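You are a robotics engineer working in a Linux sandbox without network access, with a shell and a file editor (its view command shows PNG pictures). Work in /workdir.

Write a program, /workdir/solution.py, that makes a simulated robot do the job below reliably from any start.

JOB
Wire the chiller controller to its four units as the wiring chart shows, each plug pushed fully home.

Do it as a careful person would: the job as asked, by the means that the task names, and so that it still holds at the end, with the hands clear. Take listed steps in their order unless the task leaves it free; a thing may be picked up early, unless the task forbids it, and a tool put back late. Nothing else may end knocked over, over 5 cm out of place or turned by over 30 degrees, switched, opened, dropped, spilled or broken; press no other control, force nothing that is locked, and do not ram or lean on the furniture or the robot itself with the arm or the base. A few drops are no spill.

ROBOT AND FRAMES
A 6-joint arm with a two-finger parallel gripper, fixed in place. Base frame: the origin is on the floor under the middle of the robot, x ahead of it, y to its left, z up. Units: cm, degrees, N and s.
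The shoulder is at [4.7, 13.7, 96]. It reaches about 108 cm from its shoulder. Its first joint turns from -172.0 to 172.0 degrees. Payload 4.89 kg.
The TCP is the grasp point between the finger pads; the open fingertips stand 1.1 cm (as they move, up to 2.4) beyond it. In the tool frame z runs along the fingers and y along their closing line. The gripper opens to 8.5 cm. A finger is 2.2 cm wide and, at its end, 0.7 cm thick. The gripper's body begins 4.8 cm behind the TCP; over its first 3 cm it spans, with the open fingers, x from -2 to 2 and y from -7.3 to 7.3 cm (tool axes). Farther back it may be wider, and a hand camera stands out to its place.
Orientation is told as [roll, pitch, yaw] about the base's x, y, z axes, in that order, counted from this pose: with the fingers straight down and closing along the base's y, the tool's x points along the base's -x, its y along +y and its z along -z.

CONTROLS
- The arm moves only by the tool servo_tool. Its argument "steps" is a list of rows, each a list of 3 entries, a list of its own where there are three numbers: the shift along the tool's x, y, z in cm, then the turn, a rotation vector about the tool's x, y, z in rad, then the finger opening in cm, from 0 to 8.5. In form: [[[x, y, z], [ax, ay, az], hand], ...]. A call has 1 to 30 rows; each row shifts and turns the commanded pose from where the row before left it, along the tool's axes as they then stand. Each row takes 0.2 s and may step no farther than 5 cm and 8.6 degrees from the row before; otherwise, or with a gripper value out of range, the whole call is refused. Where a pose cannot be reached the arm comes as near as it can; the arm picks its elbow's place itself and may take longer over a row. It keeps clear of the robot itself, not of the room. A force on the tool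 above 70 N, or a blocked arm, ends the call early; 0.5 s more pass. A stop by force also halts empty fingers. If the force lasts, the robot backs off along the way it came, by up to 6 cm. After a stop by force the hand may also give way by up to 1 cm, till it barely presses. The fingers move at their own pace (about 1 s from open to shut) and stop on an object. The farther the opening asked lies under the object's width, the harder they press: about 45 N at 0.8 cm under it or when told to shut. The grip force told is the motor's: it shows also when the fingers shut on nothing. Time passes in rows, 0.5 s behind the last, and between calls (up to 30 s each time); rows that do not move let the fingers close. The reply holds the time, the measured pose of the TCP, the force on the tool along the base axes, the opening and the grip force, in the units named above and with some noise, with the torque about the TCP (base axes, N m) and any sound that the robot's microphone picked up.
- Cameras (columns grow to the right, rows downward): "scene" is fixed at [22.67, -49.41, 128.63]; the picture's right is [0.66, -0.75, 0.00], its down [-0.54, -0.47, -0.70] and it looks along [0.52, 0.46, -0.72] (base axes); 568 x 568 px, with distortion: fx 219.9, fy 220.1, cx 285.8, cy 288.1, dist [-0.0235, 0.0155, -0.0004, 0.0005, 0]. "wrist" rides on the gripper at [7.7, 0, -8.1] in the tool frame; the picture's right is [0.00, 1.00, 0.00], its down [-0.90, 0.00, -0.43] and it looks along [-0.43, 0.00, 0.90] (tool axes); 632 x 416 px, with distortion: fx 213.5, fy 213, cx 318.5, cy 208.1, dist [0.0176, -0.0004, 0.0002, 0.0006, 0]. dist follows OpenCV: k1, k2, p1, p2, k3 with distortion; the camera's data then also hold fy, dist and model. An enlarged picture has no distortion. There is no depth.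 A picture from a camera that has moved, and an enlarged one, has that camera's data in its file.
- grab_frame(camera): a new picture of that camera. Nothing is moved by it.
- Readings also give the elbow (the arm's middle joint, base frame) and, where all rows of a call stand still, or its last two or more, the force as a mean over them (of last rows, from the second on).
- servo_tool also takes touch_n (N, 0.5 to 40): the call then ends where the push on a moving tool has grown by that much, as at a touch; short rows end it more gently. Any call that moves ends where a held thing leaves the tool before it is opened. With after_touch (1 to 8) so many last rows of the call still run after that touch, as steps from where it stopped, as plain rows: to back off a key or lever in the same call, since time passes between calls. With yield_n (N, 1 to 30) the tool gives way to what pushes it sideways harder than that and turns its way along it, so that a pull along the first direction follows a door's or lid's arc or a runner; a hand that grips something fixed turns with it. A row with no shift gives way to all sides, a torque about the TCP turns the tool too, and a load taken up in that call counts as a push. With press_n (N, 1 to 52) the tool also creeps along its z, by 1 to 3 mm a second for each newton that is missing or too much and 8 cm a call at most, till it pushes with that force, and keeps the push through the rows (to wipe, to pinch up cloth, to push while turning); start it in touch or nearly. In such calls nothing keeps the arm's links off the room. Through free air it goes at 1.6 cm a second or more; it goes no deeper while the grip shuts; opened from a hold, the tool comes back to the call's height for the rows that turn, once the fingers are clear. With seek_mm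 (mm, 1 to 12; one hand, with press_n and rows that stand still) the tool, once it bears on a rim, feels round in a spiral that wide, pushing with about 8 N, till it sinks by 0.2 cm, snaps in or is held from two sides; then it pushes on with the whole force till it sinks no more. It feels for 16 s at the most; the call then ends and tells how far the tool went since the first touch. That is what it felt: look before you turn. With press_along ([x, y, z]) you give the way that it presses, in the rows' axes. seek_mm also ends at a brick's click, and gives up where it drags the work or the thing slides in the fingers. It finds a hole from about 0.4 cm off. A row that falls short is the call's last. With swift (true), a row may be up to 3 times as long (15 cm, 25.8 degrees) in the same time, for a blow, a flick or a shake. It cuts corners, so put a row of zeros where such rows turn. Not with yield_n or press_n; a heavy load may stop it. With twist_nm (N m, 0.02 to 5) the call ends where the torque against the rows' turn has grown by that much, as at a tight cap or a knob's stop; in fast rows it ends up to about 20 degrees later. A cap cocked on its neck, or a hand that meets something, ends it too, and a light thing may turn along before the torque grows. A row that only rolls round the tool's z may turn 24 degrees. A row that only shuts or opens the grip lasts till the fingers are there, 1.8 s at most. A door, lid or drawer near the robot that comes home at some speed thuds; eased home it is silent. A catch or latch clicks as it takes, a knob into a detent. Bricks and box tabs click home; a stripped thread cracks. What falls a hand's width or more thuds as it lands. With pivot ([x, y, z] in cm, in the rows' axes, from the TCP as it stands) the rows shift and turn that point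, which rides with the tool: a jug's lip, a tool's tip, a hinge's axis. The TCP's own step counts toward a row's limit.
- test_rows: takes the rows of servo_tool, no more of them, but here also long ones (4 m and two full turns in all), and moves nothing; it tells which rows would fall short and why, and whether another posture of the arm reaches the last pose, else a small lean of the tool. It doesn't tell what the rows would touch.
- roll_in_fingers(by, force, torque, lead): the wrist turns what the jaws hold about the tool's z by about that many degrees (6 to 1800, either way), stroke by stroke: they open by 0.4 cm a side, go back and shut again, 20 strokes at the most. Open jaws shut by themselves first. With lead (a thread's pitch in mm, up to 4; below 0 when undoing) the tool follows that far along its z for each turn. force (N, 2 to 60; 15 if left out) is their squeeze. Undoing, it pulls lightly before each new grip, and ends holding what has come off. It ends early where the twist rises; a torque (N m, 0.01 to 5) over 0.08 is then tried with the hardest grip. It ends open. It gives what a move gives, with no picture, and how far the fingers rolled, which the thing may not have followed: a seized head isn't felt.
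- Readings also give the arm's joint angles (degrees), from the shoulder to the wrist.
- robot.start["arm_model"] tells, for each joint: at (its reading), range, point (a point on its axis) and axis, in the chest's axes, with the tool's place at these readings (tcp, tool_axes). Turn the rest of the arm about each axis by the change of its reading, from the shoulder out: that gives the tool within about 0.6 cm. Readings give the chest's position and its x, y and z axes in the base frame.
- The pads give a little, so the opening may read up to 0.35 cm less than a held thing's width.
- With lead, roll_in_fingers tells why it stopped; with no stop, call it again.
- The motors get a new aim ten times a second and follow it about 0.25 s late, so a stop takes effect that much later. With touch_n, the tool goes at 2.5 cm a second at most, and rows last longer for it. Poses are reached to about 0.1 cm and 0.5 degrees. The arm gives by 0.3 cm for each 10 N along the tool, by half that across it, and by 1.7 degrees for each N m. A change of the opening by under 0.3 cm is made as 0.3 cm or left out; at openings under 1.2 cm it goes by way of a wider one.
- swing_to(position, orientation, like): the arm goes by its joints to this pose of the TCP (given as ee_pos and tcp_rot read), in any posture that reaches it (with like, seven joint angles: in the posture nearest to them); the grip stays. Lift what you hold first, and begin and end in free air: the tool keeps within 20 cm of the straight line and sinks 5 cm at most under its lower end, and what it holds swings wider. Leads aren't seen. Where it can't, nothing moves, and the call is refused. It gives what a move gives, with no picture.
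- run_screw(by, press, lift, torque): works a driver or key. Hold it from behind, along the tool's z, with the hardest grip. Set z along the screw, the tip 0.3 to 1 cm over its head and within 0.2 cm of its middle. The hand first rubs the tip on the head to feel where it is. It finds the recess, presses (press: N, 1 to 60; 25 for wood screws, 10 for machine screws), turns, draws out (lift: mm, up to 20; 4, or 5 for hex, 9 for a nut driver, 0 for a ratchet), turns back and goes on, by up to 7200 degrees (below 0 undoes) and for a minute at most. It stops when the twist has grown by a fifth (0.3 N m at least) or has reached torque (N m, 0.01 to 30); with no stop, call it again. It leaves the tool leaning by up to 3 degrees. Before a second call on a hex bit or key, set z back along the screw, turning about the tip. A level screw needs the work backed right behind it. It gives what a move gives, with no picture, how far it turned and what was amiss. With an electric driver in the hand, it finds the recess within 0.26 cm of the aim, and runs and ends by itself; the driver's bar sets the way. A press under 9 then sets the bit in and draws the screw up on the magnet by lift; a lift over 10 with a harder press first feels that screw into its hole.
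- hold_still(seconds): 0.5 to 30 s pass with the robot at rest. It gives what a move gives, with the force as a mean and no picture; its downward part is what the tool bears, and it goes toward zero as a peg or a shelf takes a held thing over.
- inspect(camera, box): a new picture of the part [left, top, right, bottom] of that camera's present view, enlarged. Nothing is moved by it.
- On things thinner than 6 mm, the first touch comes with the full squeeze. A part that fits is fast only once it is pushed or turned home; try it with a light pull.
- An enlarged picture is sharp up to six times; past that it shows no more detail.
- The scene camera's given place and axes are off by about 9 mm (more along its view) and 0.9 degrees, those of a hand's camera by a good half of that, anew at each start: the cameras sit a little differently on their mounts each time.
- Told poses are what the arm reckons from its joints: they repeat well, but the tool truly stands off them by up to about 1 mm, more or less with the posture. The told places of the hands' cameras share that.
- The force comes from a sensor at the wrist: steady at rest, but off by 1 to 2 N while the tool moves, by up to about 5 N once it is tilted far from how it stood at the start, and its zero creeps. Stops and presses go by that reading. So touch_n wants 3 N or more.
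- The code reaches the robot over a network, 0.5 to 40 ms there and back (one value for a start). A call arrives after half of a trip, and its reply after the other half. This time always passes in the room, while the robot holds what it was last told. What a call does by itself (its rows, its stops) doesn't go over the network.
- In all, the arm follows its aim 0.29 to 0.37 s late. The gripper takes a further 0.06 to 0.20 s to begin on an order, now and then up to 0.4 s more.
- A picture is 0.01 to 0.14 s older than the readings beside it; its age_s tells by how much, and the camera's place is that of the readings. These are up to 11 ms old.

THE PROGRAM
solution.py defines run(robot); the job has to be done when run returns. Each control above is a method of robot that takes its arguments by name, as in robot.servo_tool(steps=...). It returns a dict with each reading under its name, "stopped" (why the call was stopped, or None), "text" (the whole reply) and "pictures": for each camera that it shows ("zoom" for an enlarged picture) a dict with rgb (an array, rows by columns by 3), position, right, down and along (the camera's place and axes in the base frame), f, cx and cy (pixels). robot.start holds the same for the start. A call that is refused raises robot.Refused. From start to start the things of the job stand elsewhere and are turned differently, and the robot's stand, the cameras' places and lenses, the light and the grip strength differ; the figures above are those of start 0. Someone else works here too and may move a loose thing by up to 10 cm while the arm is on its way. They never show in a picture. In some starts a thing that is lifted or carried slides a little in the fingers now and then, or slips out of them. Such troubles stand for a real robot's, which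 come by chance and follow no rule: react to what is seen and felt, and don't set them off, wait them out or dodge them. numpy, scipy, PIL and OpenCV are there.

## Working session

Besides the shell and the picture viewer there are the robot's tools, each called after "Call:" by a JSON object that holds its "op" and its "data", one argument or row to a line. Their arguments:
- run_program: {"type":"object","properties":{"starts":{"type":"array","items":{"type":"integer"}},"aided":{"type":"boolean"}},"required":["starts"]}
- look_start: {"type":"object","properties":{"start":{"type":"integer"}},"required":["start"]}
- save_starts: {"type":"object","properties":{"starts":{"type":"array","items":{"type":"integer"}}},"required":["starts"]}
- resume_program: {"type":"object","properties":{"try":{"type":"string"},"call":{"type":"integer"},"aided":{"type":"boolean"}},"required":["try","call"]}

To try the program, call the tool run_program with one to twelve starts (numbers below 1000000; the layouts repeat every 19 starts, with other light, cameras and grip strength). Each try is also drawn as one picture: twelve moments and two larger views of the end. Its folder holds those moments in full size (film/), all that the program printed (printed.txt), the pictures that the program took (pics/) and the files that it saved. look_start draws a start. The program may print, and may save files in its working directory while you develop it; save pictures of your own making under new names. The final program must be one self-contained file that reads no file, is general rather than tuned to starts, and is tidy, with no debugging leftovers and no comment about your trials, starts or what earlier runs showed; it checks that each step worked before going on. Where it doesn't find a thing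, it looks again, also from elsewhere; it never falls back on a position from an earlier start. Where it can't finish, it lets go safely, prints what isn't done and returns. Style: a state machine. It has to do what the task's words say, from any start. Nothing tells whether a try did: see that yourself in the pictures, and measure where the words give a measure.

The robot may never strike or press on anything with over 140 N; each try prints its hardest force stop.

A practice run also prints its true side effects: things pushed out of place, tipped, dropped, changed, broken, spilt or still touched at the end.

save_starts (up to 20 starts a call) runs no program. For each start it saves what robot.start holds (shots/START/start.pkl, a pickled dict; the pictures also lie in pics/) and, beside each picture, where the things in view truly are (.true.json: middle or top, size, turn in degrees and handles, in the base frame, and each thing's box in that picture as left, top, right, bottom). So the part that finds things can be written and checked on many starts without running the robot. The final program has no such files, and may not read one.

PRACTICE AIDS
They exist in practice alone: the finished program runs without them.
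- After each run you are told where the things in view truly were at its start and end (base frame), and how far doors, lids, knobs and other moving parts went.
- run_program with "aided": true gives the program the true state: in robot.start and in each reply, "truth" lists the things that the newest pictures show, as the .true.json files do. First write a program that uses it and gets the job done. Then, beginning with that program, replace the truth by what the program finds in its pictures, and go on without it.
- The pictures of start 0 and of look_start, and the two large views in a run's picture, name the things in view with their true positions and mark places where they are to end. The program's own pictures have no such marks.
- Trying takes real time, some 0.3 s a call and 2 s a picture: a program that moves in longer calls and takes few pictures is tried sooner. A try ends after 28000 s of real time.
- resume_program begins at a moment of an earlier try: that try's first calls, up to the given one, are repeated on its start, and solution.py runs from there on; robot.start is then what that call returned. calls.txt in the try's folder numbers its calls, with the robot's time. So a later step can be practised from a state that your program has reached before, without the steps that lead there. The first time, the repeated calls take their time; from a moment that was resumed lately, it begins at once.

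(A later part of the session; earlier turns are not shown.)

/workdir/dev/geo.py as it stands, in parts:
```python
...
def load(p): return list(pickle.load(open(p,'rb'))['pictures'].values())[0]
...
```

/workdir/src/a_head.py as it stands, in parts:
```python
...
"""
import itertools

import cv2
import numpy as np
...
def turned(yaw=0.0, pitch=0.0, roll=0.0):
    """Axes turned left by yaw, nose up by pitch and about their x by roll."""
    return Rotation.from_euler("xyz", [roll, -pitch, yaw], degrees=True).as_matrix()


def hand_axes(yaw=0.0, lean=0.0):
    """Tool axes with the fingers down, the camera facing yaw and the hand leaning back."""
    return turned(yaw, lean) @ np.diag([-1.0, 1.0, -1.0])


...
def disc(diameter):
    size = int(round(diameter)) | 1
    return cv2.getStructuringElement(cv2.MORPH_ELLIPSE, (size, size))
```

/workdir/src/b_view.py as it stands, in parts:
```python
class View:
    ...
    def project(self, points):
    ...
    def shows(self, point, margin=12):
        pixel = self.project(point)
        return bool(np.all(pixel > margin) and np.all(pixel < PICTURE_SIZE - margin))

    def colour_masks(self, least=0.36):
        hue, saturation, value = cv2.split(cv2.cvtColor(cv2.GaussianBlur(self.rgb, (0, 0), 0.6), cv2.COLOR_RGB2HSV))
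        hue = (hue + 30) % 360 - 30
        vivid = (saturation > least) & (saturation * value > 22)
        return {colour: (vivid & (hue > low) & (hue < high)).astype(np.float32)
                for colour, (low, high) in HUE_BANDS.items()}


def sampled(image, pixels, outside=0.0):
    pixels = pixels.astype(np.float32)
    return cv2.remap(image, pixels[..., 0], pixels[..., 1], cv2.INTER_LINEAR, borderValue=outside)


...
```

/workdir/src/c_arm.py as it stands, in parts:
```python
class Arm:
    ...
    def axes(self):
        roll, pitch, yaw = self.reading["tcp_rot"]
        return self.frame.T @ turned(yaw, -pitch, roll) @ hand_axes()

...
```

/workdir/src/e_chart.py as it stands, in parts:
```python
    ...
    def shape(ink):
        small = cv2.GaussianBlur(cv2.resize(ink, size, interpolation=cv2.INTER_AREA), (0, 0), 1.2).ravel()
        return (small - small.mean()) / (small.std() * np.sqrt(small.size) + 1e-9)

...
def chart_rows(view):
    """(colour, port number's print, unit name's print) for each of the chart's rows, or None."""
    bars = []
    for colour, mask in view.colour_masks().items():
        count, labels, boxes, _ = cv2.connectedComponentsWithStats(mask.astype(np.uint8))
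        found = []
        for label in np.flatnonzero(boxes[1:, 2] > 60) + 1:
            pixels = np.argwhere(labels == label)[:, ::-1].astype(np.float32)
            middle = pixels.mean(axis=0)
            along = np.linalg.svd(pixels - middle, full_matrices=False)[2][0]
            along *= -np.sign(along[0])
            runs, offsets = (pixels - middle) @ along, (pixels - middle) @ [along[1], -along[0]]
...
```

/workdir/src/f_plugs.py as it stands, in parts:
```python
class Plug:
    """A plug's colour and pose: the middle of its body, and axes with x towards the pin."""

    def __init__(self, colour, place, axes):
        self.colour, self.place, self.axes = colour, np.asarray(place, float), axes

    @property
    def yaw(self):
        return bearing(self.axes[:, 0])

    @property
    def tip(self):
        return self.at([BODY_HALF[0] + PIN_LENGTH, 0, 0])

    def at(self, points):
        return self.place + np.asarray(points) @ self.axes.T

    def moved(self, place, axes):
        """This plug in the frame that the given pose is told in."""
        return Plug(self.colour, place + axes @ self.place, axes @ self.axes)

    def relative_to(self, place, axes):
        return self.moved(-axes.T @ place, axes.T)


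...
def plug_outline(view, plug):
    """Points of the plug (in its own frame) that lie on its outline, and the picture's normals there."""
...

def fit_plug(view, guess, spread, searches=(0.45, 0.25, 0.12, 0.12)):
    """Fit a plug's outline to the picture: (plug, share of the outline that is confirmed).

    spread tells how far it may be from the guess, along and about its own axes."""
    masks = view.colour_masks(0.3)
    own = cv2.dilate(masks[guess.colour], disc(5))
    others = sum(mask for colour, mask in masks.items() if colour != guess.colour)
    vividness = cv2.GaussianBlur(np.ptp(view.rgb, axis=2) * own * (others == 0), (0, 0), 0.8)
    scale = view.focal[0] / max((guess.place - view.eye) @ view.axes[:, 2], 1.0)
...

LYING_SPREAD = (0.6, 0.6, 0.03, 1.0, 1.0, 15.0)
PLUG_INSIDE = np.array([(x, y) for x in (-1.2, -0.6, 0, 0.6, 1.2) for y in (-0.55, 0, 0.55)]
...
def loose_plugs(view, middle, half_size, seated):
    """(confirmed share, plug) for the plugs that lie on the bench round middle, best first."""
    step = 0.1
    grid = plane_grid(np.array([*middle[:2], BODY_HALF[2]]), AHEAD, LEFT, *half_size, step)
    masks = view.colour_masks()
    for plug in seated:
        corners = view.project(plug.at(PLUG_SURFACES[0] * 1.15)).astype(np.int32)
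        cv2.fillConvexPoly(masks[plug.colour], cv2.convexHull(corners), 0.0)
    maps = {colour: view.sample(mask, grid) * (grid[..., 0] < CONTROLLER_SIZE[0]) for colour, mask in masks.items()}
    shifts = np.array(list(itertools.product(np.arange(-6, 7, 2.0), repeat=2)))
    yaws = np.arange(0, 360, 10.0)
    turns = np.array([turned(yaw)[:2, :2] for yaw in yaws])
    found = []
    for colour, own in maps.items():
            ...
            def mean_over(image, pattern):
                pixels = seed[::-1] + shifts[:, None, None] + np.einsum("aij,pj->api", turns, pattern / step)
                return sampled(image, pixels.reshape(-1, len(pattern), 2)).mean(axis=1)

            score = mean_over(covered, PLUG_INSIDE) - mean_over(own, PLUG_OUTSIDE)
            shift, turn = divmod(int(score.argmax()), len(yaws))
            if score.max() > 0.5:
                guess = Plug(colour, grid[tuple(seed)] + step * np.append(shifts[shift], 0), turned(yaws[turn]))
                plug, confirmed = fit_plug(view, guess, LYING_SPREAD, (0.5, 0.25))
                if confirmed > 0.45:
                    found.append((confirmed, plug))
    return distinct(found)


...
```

View /tmp/m.png

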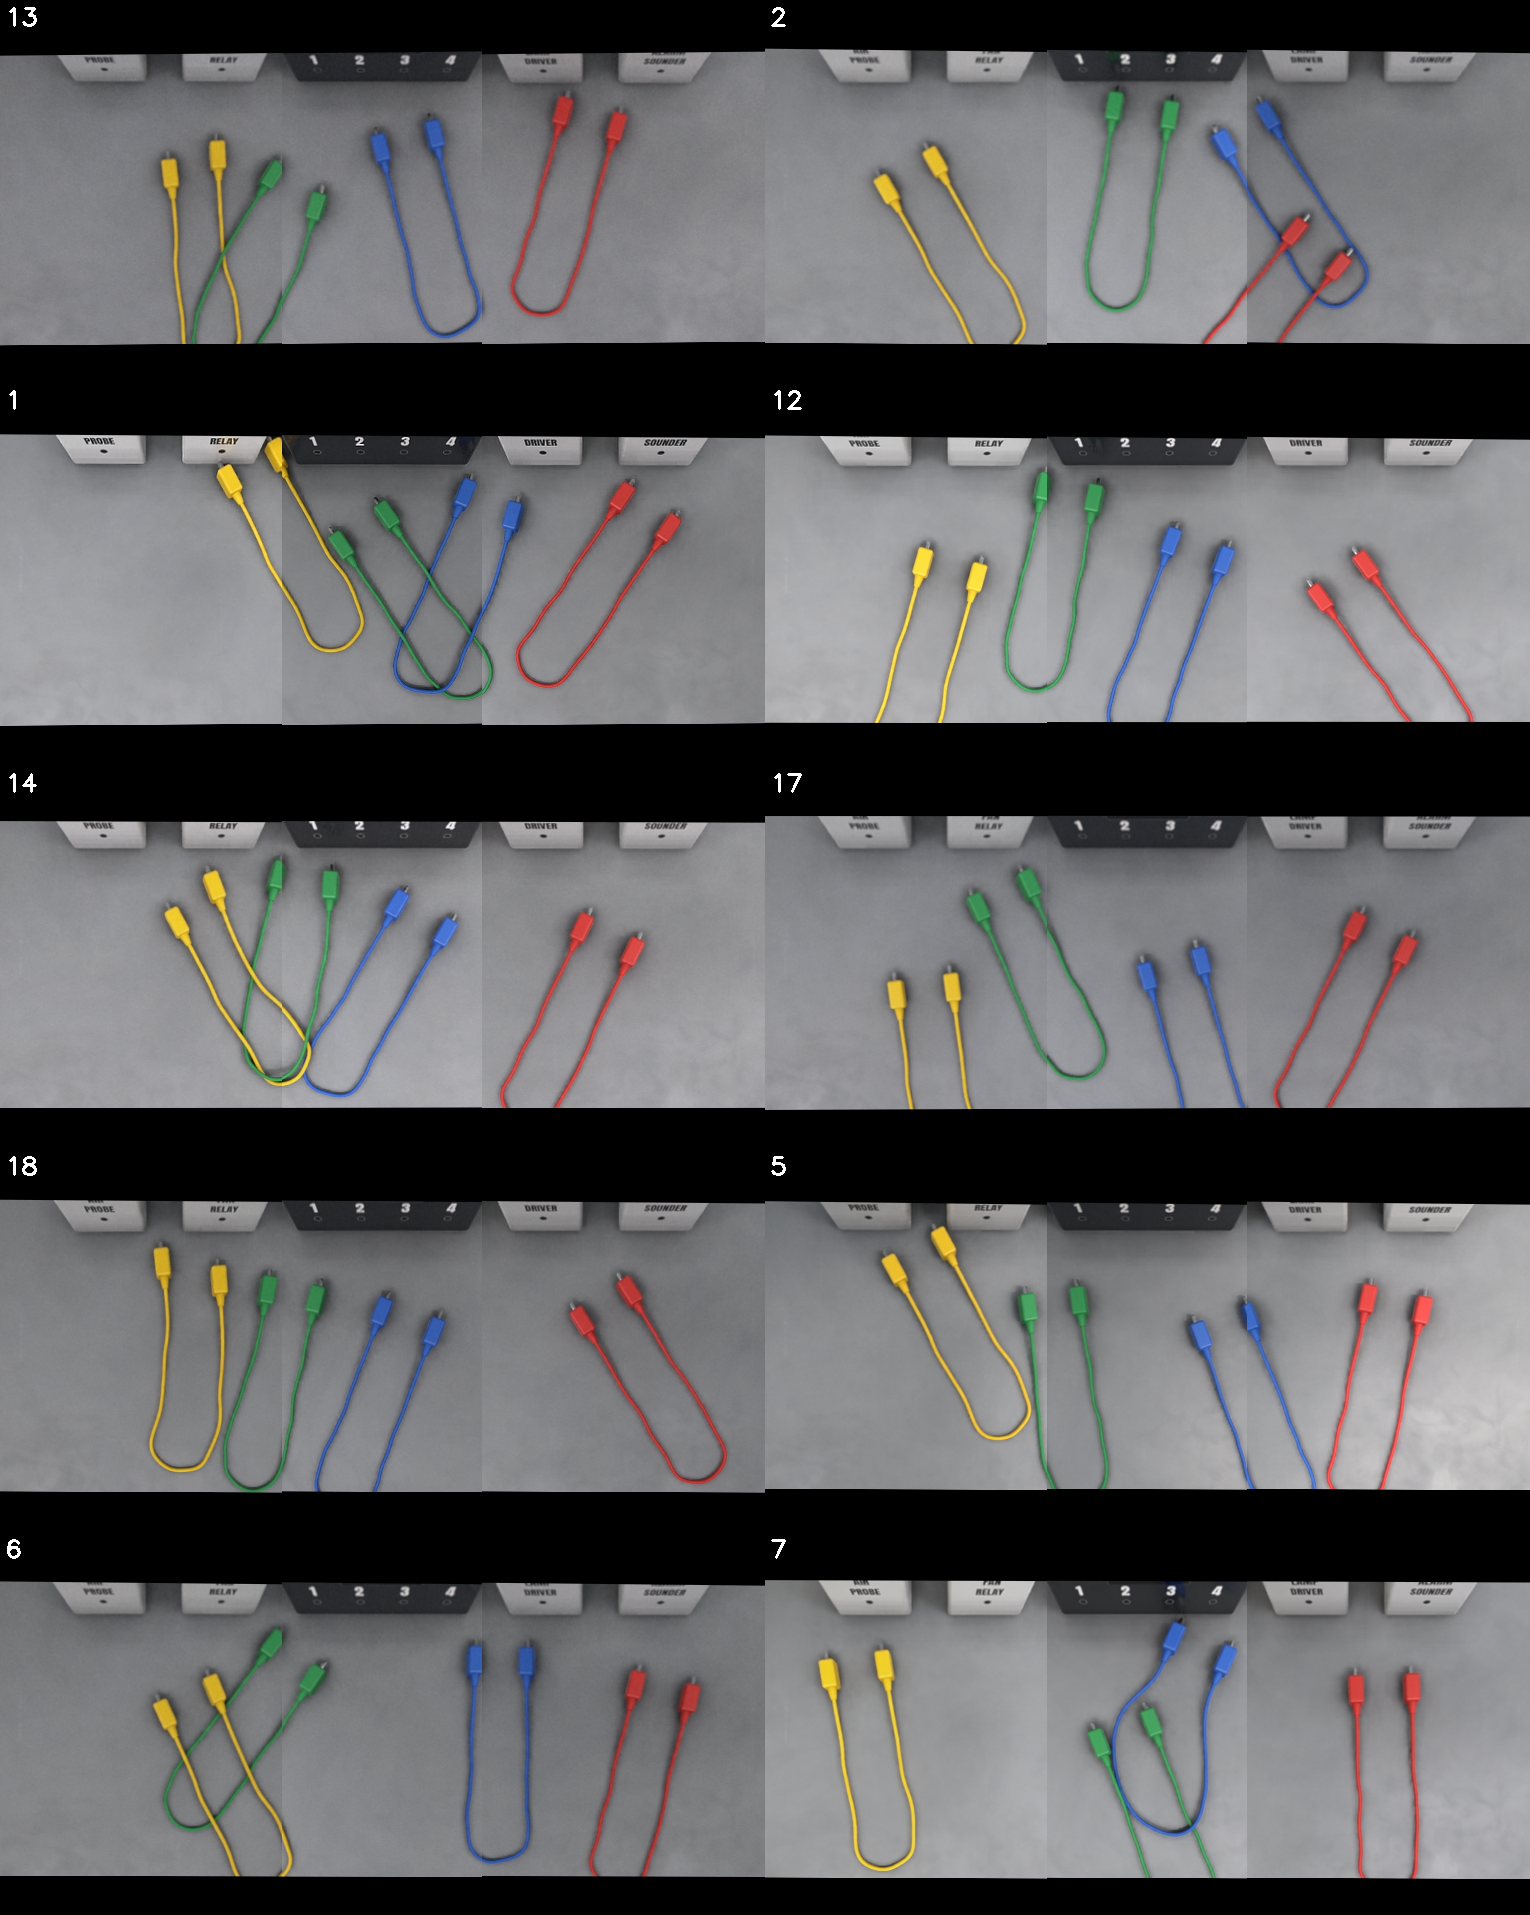

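```bash
cd /workdir && python3 -c "
import json,pickle
T=json.load(open('shots/1/pics/000_scene.true.json'))
for t in T['things']: print(json.dumps(t)[:330])
s=pickle.load(open('shots/1/start.pkl','rb')); print(s.keys()); print(json.dumps(s['arm_model']))
"; cat runs/006_start0/calls.txt | tail -25 | cut -c1-200
```

```text
{"name": "red lead", "centre": [48.7, -38.1, 74.3], "corners": [[44.8, -30.7, 74.2], [47.7, -48.9, 74.8], [53.6, -47.8, 74.8], [49.6, -29.7, 74.2]], "top_z": 74.8, "box": [363, 334, 387, 356]}
{"name": "red plug", "centre": [54.1, -50.1, 74.8], "size": [1.6, 1.7, 5.2], "yaw": -169.0, "tilt": 90, "foot_top_z": [74.0, 75.7]}
{"name": "red plug", "centre": [48.2, -51.2, 74.8], "size": [1.6, 1.7, 5.2], "yaw": -169.0, "tilt": 90, "foot_top_z": [74.0, 75.7], "box": [387, 332, 391, 338]}
{"name": "blue lead", "centre": [58.6, -27.6, 74.5], "corners": [[53.2, -21.5, 74.7], [59.7, -38.3, 74.8], [65.6, -35.9, 74.9], [57.8, -19.1, 74.2]], "top_z": 74.9, "box": [331, 335, 353, 356]}
{"name": "blue plug", "centre": [66.5, -38.1, 74.8], "size": [1.6, 1.7, 5.2], "yaw": -157.0, "tilt": 90, "foot_top_z": [74.0, 75.7]}
{"name": "blue plug", "centre": [60.9, -40.4, 74.8], "size": [1.6, 1.7, 5.2], "yaw": -151.0, "tilt": 90, "foot_top_z": [74.0, 75.7], "box": [351, 331, 355, 337]}
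{"name": "yellow lead", "centre": [72.6, -20.1, 74.3], "corners": [[65.4, -15.5, 74.2], [64.3, -20.1, 74.2], [81.7, -25.9, 74.8], [83.4, -20.2, 74.8]], "top_z": 74.8, "box": [289, 331, 322, 352]}
{"name": "yellow plug", "centre": [85.7, -20.8, 74.8], "size": [1.6, 1.7, 5.2], "yaw": -106.0, "tilt": 90, "foot_top_z": [74.0, 75.7], "box": [283, 329, 289, 335]}
{"name": "yellow plug", "centre": [84.0, -26.6, 74.8], "size": [1.6, 1.7, 5.2], "yaw": -106.0, "tilt": 90, "foot_top_z": [74.0, 75.7], "box": [294, 326, 300, 332]}
{"name": "green lead", "centre": [58.8, -25.4, 74.5], "corners": [[51.5, -21.9, 74.2], [50.4, -26.2, 74.2], [68.4, -30.2, 74.9], [69.6, -24.4, 74.8]], "top_z": 74.9, "box": [318, 336, 359, 358]}
{"name": "green plug", "centre": [71.9, -24.9, 74.8], "size": [1.6, 1.7, 5.2], "yaw": -101.0, "tilt": 90, "foot_top_z": [74.0, 75.7], "box": [310, 335, 318, 341]}
{"name": "green plug", "centre": [70.7, -30.6, 74.9], "size": [1.6, 1.7, 5.2], "yaw": -100.0, "tilt": 89, "foot_top_z": [74.0, 75.8], "box": [320, 332, 327, 338]}
dict_keys(['stopped', 'text', 'clock', 'ee_pos', 'tcp_rot', 'force', 'ft_torque', 'width', 'gripper_force', 'joint angles', 'elbow', 'chest position', 'chest axes', 'pictures', 'arm_model'])
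{"at": [-33.13, -11.63, 0.0, 110.11, 98.48, 90.02, -33.13], "range": [[-170.0, 170.0], [-95.0, 112.0], [0.0, 0.0], [2.0, 164.0], [-66.0, 273.0], [-170.0, 170.0], [-175.0, 175.0]], "point": [[6.0, 0.0, 0.0], [13.54, 11.56, 0.0], [13.54, 11.56, 0.0], [-0.79, 5.27, 41.63], [31.67, -15.92, 35.85], [38.62, -5.29, 35.85], [46.99, -10.75, 25.85]], "axis": [[0.0, 0.0, 1.0], [0.5466, 0.8374, 0.0], [0.0, 0.0, 0.0], [0.5466, 0.8374, 0.0], [-0.5466, -0.8374, 0.0], [-0.8374, 0.5466, -0.0002], [0.0, -0.0003, -1.0]], "slides": [false, false, false, false, false, false, false], "tcp": [46.99, -10.76, 11.65], "tool_axes": [[-1.0, 0.0, 0.0], [-0.0001, 1.0, -0.0003], [0.0, -0.0003, -1.0]]}
24 26.0 s inspect
25 26.9 s servo_tool
26 27.8 s servo_tool
27 28.6 s servo_tool
28 29.5 s servo_tool
29 30.4 s servo_tool
30 31.3 s servo_tool
31 32.1 s servo_tool
32 33.0 s servo_tool
33 33.9 s servo_tool
34 34.8 s servo_tool
35 35.7 s servo_tool
36 36.5 s servo_tool
37 37.4 s servo_tool
38 38.3 s servo_tool
39 39.2 s servo_tool
40 40.1 s servo_tool
41 41.0 s servo_tool
42 41.0 s inspect
43 41.0 s inspect
44 43.1 s servo_tool
45 44.4 s servo_tool
46 44.4 s inspect
47 46.1 s servo_tool
48 46.1 s grab_frame
```

```bash
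cd /workdir && cat > dev/ik.py <<'EOF'
import sys,glob,json,pickle,numpy as np
exec(open('src/a_head.py').read())
def model(n):
    s=pickle.load(open(f'shots/{n}/start.pkl','rb')); m=s['arm_model']
    C=np.array(s['chest position']); A=np.array(s['chest axes']).T
    def fk(q):
        R=np.eye(3); t=np.zeros(3); pts=[]
        for p,a,a0,qq in zip(m['point'],m['axis'],m['at'],q):
            p=np.array(p); a=np.array(a); pts.append(C+A@(R@p+t))
            if not a.any(): continue
            r=Rotation.from_rotvec(a/np.linalg.norm(a)*np.radians(qq-a0)).as_matrix()
            t=t+R@(p-r@p); R=R@r
        return C+A@(R@np.array(m['tcp'])+t), A@R@np.array(m['tool_axes']).T, pts
    def ik(p,R):
        def f(q):
            pp,RR,_=fk(np.insert(q,2,0)); return np.concatenate([pp-p,30*Rotation.from_matrix(RR@R.T).as_rotvec()])
        rg=np.delete(np.array(m['range']),2,0)
        r=least_squares(f,np.delete(m['at'],2),bounds=(rg[:,0],rg[:,1])); return np.insert(r.x,2,0),np.linalg.norm(r.fun)
    T=json.load(open(f'shots/{n}/pics/000_scene.true.json'))['things']
    return fk,ik,T
if __name__=='__main__':
  for n in range(19):
    fk,ik,T=model(n)
    c=[t for t in T if 'controller' in t['name']][0]
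    F=turned(-45); o=np.array([*c['centre'][:2],74])-F@[4,0,0]
    out=[]
    for y in (30,-30):
        for lean in (20,27,34):
            q,e=ik(o+F@[-2.4,y,5],F@hand_axes(0,lean)); out.append(f'{e:.1f}/{q[3]:.0f}/{q[5]:.0f}')
    print(n,o.round(0),out)
EOF
python3 dev/ik.py
```

```text
Traceback (most recent call last):
  File "/workdir/dev/ik.py", line 24, in <module>
    c=[t for t in T if 'controller' in t['name']][0]
      ~~~~~~~~~~~~~~~~~~~~~~~~~~~~~~~~~~~~~~~~~~~^^^
IndexError: list index out of range
```

```bash
cd /workdir && python3 -c "
import json
for n in (0,13):
  for c in ('scene','wrist'):
    T=json.load(open(f'shots/{n}/pics/000_{c}.true.json'))
    print([ (t['name'],t['centre']) for t in T['things'] if 'plug' not in t['name'] and 'lead' not in t['name']])
"; grep -h RESULT runs/00[78]*/printed.txt | cut -c1-170
```

```text
[]
[]
[]
[]
RESULT [-0.062  0.576 -0.258  0.008  0.    -0.011] origin [ 78.81 -30.72  73.98] yaw -44.8 miss 0.12 [[0.13, 30.01, 2.99], [0.09, 18.0, 3.0], [-0.06, -17.99, 3.01], [-0.0
RESULT [ 0.385  0.054 -0.399 -0.004 -0.     0.003] origin [ 68.31 -41.44  74.06] yaw -45.06 miss 0.17 [[-0.04, 30.01, 3.02], [-0.03, 18.02, 3.02], [0.01, -18.02, 2.99], [
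RESULT [ 0.149 -0.289 -0.06  -0.009  0.012  0.003] origin [ 75.36 -34.3   74.02] yaw -44.84 miss 0.17 [[0.09, 29.99, 3.01], [0.03, 18.0, 3.01], [-0.05, -18.0, 3.01], [-0.
RESULT [-0.118 -0.052  0.181 -0.009  0.003  0.008] origin [ 72.   -30.66  74.07] yaw -44.95 miss 0.15 [[-0.06, 30.01, 3.02], [-0.02, 18.02, 2.99], [0.04, -18.01, 2.97], [
RESULT [-0.312 -0.246  0.125 -0.008  0.002 -0.   ] origin [ 68.3  -41.36  73.99] yaw -44.92 miss 0.15 [[0.0, 30.03, 3.01], [-0.01, 18.02, 3.01], [-0.03, -18.01, 3.01], [-
RESULT [-0.097 -0.088 -0.445 -0.003 -0.002 -0.   ] origin [ 64.84 -37.85  73.98] yaw -44.9 miss 0.16 [[0.08, 29.98, 2.98], [0.02, 18.01, 3.02], [0.04, -18.0, 2.98], [-0.0
RESULT [-0.01  -0.066  0.023  0.008 -0.003  0.004] origin [ 78.87 -30.75  74.05] yaw -45.18 miss 0.21 [[-0.07, 30.01, 3.0], [-0.06, 18.03, 3.0], [0.04, -17.99, 3.0], [0.0
RESULT [-0.253  0.04   0.224  0.002  0.003  0.01 ] origin [ 61.25 -41.43  74.08] yaw -44.77 miss 0.15 [[0.06, 30.0, 3.05], [0.07, 18.0, 3.0], [-0.07, -18.0, 2.98], [-0.12
RESULT [-0.148 -0.061 -0.338  0.003  0.005  0.004] origin [ 68.21 -48.48  74.01] yaw -44.89 miss 0.1 [[0.06, 30.02, 3.0], [0.01, 18.02, 3.01], [-0.03, -18.01, 2.98], [-0.
RESULT [ 0.369 -0.636 -0.456  0.006 -0.002  0.002] origin [ 68.27 -34.35  73.93] yaw -45.05 miss 0.13 [[-0.01, 30.0, 3.0], [-0.02, 18.0, 3.02], [0.03, -17.99, 3.0], [0.07
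```

```bash
cd /workdir && python3 - <<'EOF'
import re
s=open('dev/ik.py').read()
s=s[:s.index("if __name__")]+'''if __name__=='__main__':
  for f in sorted(glob.glob('runs/00[78]_*/survey.pkl')):
    d=pickle.load(open(f,'rb')); n=int(f.split('start')[1].split('/')[0])
    fk,ik,T=model(n); F=turned(-45); o=d['origin']; out=[]
    for y in (30,-30):
        for lean in (20,27,34):
            q,e=ik(o+F@[-2.4,y,5],F@hand_axes(0,lean)); out.append(f'{e:.1f}/{q[3]:.0f}/{q[5]:.0f}')
    print(n,o.round(0),out)
    if n in (13,7):
      for (x,y) in ((-8,28),(-8,15),(-8,-28),(-28,-25),(-28,25),(-28,0)):
        print('   ',x,y,[(yaw,round(ik(o+F@[x,y,2.8],F@hand_axes(yaw,20))[1],1)) for yaw in (-135,-90,-45,0,45,90,135,180)])
'''
open('dev/ik.py','w').write(s)
EOF
python3 dev/ik.py
```

```text
13 [ 79. -31.  74.] ['0.0/43/101', '0.0/49/105', '0.0/54/110', '0.0/102/86', '0.0/106/84', '0.0/109/82']
    -8 28 [(-135, np.float64(2.7)), (-90, np.float64(0.4)), (-45, np.float64(0.0)), (0, np.float64(0.0)), (45, np.float64(0.0)), (90, np.float64(0.0)), (135, np.float64(0.0)), (180, np.float64(1.1))]
    -8 15 [(-135, np.float64(0.0)), (-90, np.float64(0.0)), (-45, np.float64(0.0)), (0, np.float64(0.0)), (45, np.float64(0.0)), (90, np.float64(0.0)), (135, np.float64(0.0)), (180, np.float64(0.0))]
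    -8 -28 [(-135, np.float64(0.0)), (-90, np.float64(0.0)), (-45, np.float64(0.0)), (0, np.float64(0.0)), (45, np.float64(0.0)), (90, np.float64(0.0)), (135, np.float64(0.0)), (180, np.float64(6.4))]
    -28 -25 [(-135, np.float64(0.0)), (-90, np.float64(0.0)), (-45, np.float64(0.0)), (0, np.float64(0.0)), (45, np.float64(0.0)), (90, np.float64(0.0)), (135, np.float64(0.0)), (180, np.float64(5.9))]
    -28 25 [(-135, np.float64(0.2)), (-90, np.float64(0.0)), (-45, np.float64(0.0)), (0, np.float64(0.0)), (45, np.float64(0.0)), (90, np.float64(0.0)), (135, np.float64(0.0)), (180, np.float64(0.0))]
    -28 0 [(-135, np.float64(0.0)), (-90, np.float64(0.0)), (-45, np.float64(0.0)), (0, np.float64(0.0)), (45, np.float64(0.0)), (90, np.float64(0.0)), (135, np.float64(0.0)), (180, np.float64(0.0))]
2 [ 68. -41.  74.] ['0.0/71/98', '0.0/76/102', '0.0/79/105', '0.0/98/81', '0.0/102/78', '0.0/106/75']
1 [ 75. -34.  74.] ['0.0/55/100', '0.0/60/104', '0.0/64/108', '0.0/101/84', '0.0/105/82', '0.0/109/80']
12 [ 72. -31.  74.] ['0.0/65/101', '0.0/69/105', '0.0/72/109', '0.0/110/84', '0.0/114/81', '0.0/117/79']
14 [ 68. -41.  74.] ['0.0/71/98', '0.0/76/102', '0.0/79/105', '0.0/98/81', '0.0/102/78', '0.0/106/75']
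17 [ 65. -38.  74.] ['0.0/81/99', '0.0/84/102', '0.0/87/106', '0.0/107/81', '0.0/111/77', '0.0/114/74']
18 [ 79. -31.  74.] ['0.0/43/101', '0.0/49/105', '0.0/54/110', '0.0/102/86', '0.0/106/84', '0.0/109/82']
5 [ 61. -41.  74.] ['0.0/87/98', '0.0/91/101', '0.0/94/104', '0.0/104/80', '0.0/108/76', '0.0/112/71']
6 [ 68. -48.  74.] ['0.0/68/97', '0.0/73/100', '0.0/76/102', '0.0/86/81', '0.0/91/77', '0.0/94/74']
7 [ 68. -34.  74.] ['0.0/74/100', '0.0/78/104', '0.0/81/108', '0.0/109/82', '0.0/113/79', '0.0/116/76']
    -8 28 [(-135, np.float64(0.0)), (-90, np.float64(0.0)), (-45, np.float64(0.0)), (0, np.float64(0.0)), (45, np.float64(0.0)), (90, np.float64(0.0)), (135, np.float64(0.0)), (180, np.float64(0.0))]
    -8 15 [(-135, np.float64(0.0)), (-90, np.float64(0.0)), (-45, np.float64(0.0)), (0, np.float64(0.0)), (45, np.float64(0.0)), (90, np.float64(0.0)), (135, np.float64(0.0)), (180, np.float64(0.0))]
    -8 -28 [(-135, np.float64(0.0)), (-90, np.float64(0.0)), (-45, np.float64(0.0)), (0, np.float64(0.0)), (45, np.float64(0.0)), (90, np.float64(0.0)), (135, np.float64(0.0)), (180, np.float64(10.1))]
    -28 -25 [(-135, np.float64(0.0)), (-90, np.float64(0.0)), (-45, np.float64(0.0)), (0, np.float64(0.0)), (45, np.float64(0.0)), (90, np.float64(0.0)), (135, np.float64(0.0)), (180, np.float64(10.7))]
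    -28 25 [(-135, np.float64(0.0)), (-90, np.float64(0.0)), (-45, np.float64(0.0)), (0, np.float64(0.0)), (45, np.float64(0.0)), (90, np.float64(0.0)), (135, np.float64(0.0)), (180, np.float64(0.0))]
    -28 0 [(-135, np.float64(0.0)), (-90, np.float64(0.0)), (-45, np.float64(0.0)), (0, np.float64(0.0)), (45, np.float64(0.0)), (90, np.float64(0.0)), (135, np.float64(0.0)), (180, np.float64(0.0))]
```

```bash
cd /workdir && python3 - <<'EOF'
s=open('src/f_plugs.py').read()
a=s.index('def fit_plug('); b=s.index('LYING_SPREAD =')
s=s[:a]+'''def plug_edges(view, plug, search):
    """Where the picture shows the plug's outline: (points, normals, pixels, pixels per cm, points tried)."""
    points, normals = plug_outline(view, plug)
    scale = view.focal[0] / max((plug.place - view.eye) @ view.axes[:, 2], 1.0)
    if len(points) < 20:
        return np.zeros((0, 3)), np.zeros((0, 2)), np.zeros((0, 2)), scale, 20
    steps = np.arange(-search * scale - 2, search * scale + 2, 0.25)
    lines = view.project(plug.at(points))[:, None] + steps[None, :, None] * normals[:, None]
    profiles = sampled(view.vividness[plug.colour], lines)
    falls = profiles[:, :-8] - profiles[:, 8:]
    best = falls.argmax(axis=1)
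    found = (falls.max(axis=1) > 5) & (best > 0) & (best < falls.shape[1] - 1)
    return points[found], normals[found], lines[np.arange(len(best)), best + 4][found], scale, len(points)


def fit_plug(views, guess, spread, searches=(0.45, 0.25, 0.12, 0.12)):
    """Fit a plug's outline to pictures: (plug, least share of the outline that one of them confirms).

    spread tells how far it may be from the guess, along and about its own axes."""
    spread = np.array(spread, float)

    def posed(x):
        return Plug(guess.colour, guess.at(x[:3]), guess.axes @ Rotation.from_rotvec(np.radians(x[3:])).as_matrix())

    def misses(x):
        return [((view.project(posed(x).at(points)) - pixels) * normals).sum(axis=1) / scale
                for view, (points, normals, pixels, scale, _) in zip(views, edges)]

    def costs(x):
        miss = np.concatenate(misses(x)) / (0.2 * search)
        return np.concatenate([np.sign(miss) * np.sqrt(np.log1p(miss ** 2)) * 0.2 * search / 0.04, x / spread])

    change = np.zeros(6)
    for search in searches:
        edges = [plug_edges(view, posed(change), search) for view in views]
        if min(len(edge[0]) for edge in edges) < 12:
            return guess, 0.0
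        change = least_squares(costs, change, x_scale=spread, max_nfev=20).x
    return posed(change), min(np.sum(np.abs(miss) < max(0.06, 1.0 / scale)) / tried
                              for miss, (*_, scale, tried) in zip(misses(change), edges))


'''+s[b:]
s=s.replace('fit_plug(view, guess, LYING','fit_plug([view], guess, LYING').replace('masks = view.colour_masks()\n    for plug in seated','masks = {colour: mask.copy() for colour, mask in view.masks.items()}\n    for plug in seated')
open('src/f_plugs.py','w').write(s)

s=open('src/b_view.py').read()
s=s.replace('''    @property
    def rgb''','''    @cached_property
    def rgb''').replace('''    @property
    def grey''','''    @cached_property
    def grey''')
s=s.replace('''

def sampled(''','''
    @cached_property
    def masks(self):
        return self.colour_masks(0.36)

    @cached_property
    def vividness(self):
        """For each colour, a picture of how strongly it shows."""
        masks = self.colour_masks(0.3)
        anything, chroma = sum(masks.values()), np.ptp(self.rgb, axis=2)
        return {colour: cv2.GaussianBlur(chroma * cv2.dilate(mask, disc(5)) * (anything == mask), (0, 0), 0.8)
                for colour, mask in masks.items()}


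def sampled(''').replace('def colour_masks(self, least=0.36)','def colour_masks(self, least)')
open('src/b_view.py','w').write(s)
for f in ('src/d_equipment.py','src/e_chart.py'):
    s=open(f).read().replace('view.colour_masks()','view.masks'); open(f,'w').write(s)
s=open('src/a_head.py').read().replace('import itertools\n','import itertools\nfrom functools import cached_property\n'); open('src/a_head.py','w').write(s)
EOF
python3 dev/t1.py | head -8
cat > dev/inhand.py <<'EOF'
import sys,glob,json,time; sys.path[:0]=['dev','.']
import pickle,numpy as np,cv2
exec(''.join(open(f).read() for f in sorted(glob.glob('src/[a-f]_*.py'))))
np.set_printoptions(precision=2,suppress=True,linewidth=170)
print(dict(np.load('/tmp/cal0.npz')))
for f in sorted(glob.glob('runs/00[56]_start0/*.pkl')):
    d=pickle.load(open(f,'rb')); print(f,type(d), list(d.keys()) if isinstance(d,dict) else [type(x) for x in d])
EOF
python3 dev/inhand.py | cut -c1-400
```

```text
13 8 y1.00/0.11/-1 b1.00/0.21/1 g0.99/0.06/0 g0.99/0.18/0 y0.99/0.10/-0 r0.99/0.13/0 r0.97/0.09/-0 b0.96/0.08/0 0.5
    ['yellow', 'blue', 'green', 'red'] [np.int64(2), np.int64(0), np.int64(3), np.int64(1)]
2 8 y1.00/0.09/-1 y1.00/0.09/-0 r1.00/0.07/-1 b1.00/0.06/-0 r0.99/0.08/0 g0.99/0.06/0 g0.99/0.07/-1 b0.99/0.09/1 0.7
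    ['yellow', 'blue', 'green', 'red'] [np.int64(2), np.int64(0), np.int64(3), np.int64(1)]
1 8 y1.00/0.04/-0 g1.00/0.09/-0 b1.00/0.09/0 r1.00/0.03/-1 b1.00/0.18/-0 r0.97/0.07/0 g0.95/0.12/0 y0.51/0.57/-2 0.5
    ['yellow', 'blue', 'green', 'red'] [np.int64(2), np.int64(0), np.int64(3), np.int64(1)]
12 8 y1.00/0.23/0 y1.00/0.27/1 g1.00/0.24/-0 g1.00/0.15/0 r1.00/0.23/-0 r1.00/0.23/0 b1.00/0.22/-0 b0.97/0.19/0 0.4
    ['yellow', 'blue', 'green', 'red'] [np.int64(2), np.int64(0), np.int64(3), np.int64(1)]
{'d': array([ 0.12, -0.27,  0.48,  0.01, -0.  , -0.02]), 'Q': array([[  65.86,  -29.65,   76.88],
       [  62.75,  -32.75,   76.89],
       [  59.65,  -35.85,   76.9 ],
       [  56.54,  -38.96,   76.91],
       [  40.06,  -55.56,   76.85],
       [-137.61,  138.08,  340.45],
       [  73.91,  -21.6 ,   76.85],
       [ 254.24, -185.22, -168.36]])}
runs/005_start0/at.pkl <class 'dict'> ['stopped', 'text', '3.99 times; it has an f, cx and cy of its own', 'truth', 'pictures']
runs/005_start0/c0.pkl <class 'dict'> ['stopped', 'text', '2.99 times; it has an f, cx and cy of its own', 'truth', 'pictures']
runs/005_start0/c1.pkl <class 'dict'> ['stopped', 'text', '2.99 times; it has an f, cx and cy of its own', 'truth', 'pictures']
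runs/005_start0/c2.pkl <class 'dict'> ['stopped', 'text', '2.99 times; it has an f, cx and cy of its own', 'truth', 'pictures']
runs/005_start0/c3.pkl <class 'dict'> ['stopped', 'text', '2.99 times; it has an f, cx and cy of its own', 'truth', 'pictures']
runs/005_start0/c4.pkl <class 'dict'> ['stopped', 'text', '2.99 times; it has an f, cx and cy of its own', 'truth', 'pictures']
runs/005_start0/c5.pkl <class 'dict'> ['stopped', 'text', '2.40 times; it has an f, cx and cy of its own', 'truth', 'pictures']
runs/005_start0/c6.pkl <class 'dict'> ['stopped', 'text', '2.99 times; it has an f, cx and cy of its own', 'truth', 'pictures']
runs/005_start0/c7.pkl <class 'dict'> ['stopped', 'text', '2.99 times; it has an f, cx and cy of its own', 'truth', 'pictures']
runs/005_start0/c8.pkl <class 'dict'> ['stopped', 'text', '2.99 times; it has an f, cx and cy of its own', 'truth', 'pictures']
runs/005_start0/c9.pkl <class 'dict'> ['stopped', 'text', '2.99 times; it has an f, cx and cy of its own', 'truth', 'pictures']
runs/005_start0/chart.pkl <class 'dict'> ['stopped', 'text', 'taken', 'truth', 'pictures']
runs/005_start0/chartz.pkl <class 'dict'> ['stopped', 'text', '2.20 times; it has an f, cx and cy of its own', 'truth', 'pictures']
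runs/005_start0/held.pkl <class 'dict'> ['stopped', 'text', '4.99 times; it has an f, cx and cy of its own', 'truth', 'pictures']
runs/005_start0/held2.pkl <class 'dict'> ['stopped', 'text', '4.99 times; it has an f, cx and cy of its own', 'truth', 'pictures']
runs/005_start0/held2w.pkl <class 'dict'> ['stopped', 'text', 'taken', 'truth', 'pictures']
runs/005_start0/pre.pkl <class 'dict'> ['stopped', 'text', '2.99 times; it has an f, cx and cy of its own', 'truth', 'pictures']
runs/005_start0/s.pkl <class 'dict'> ['stopped', 'text', '5.66 times; it has an f, cx and cy of its own', 'truth', 'pictures']
runs/006_start0/after.pkl <class 'dict'> ['stopped', 'text', '2.99 times; it has an f, cx and cy of its own', 'truth', 'pictures']
runs/006_start0/end.pkl <class 'dict'> ['stopped', 'text', 'taken', 'truth', 'pictures']
runs/006_start0/held.pkl <class 'dict'> ['stopped', 'text', '4.99 times; it has an f, cx and cy of its own', 'truth', 'pictures']
runs/006_start0/in.pkl <class 'dict'> ['stopped', 'text', '4.99 times; it has an f, cx and cy of its own', 'truth', 'pictures']
runs/006_start0/pre0.5.pkl <class 'dict'> ['stopped', 'text', '4.99 times; it has an f, cx and cy of its own', 'truth', 'pictures']
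runs/006_start0/pre1.5.pkl <class 'dict'> ['stopped', 'text', '4.99 times; it has an f, cx and cy of its own', 'truth', 'pictures']
runs/006_start0/pre3.pkl <class 'dict'> ['stopped', 'text', '4.99 times; it has an f, cx and cy of its own', 'truth', 'pictures']
runs/006_start0/s.pkl <class 'dict'> ['stopped', 'text', '8.08 times; it has an f, cx and cy of its own', 'truth', 'pictures']
runs/006_start0/side.pkl <class 'dict'> ['stopped', 'text', '6.01 times; it has an f, cx and cy of its own', 'truth', 'pictures']
runs/006_start0/top.pkl <class 'dict'> ['stopped', 'text', '6.01 times; it has an f, cx and cy of its own', 'truth', 'pictures']
```

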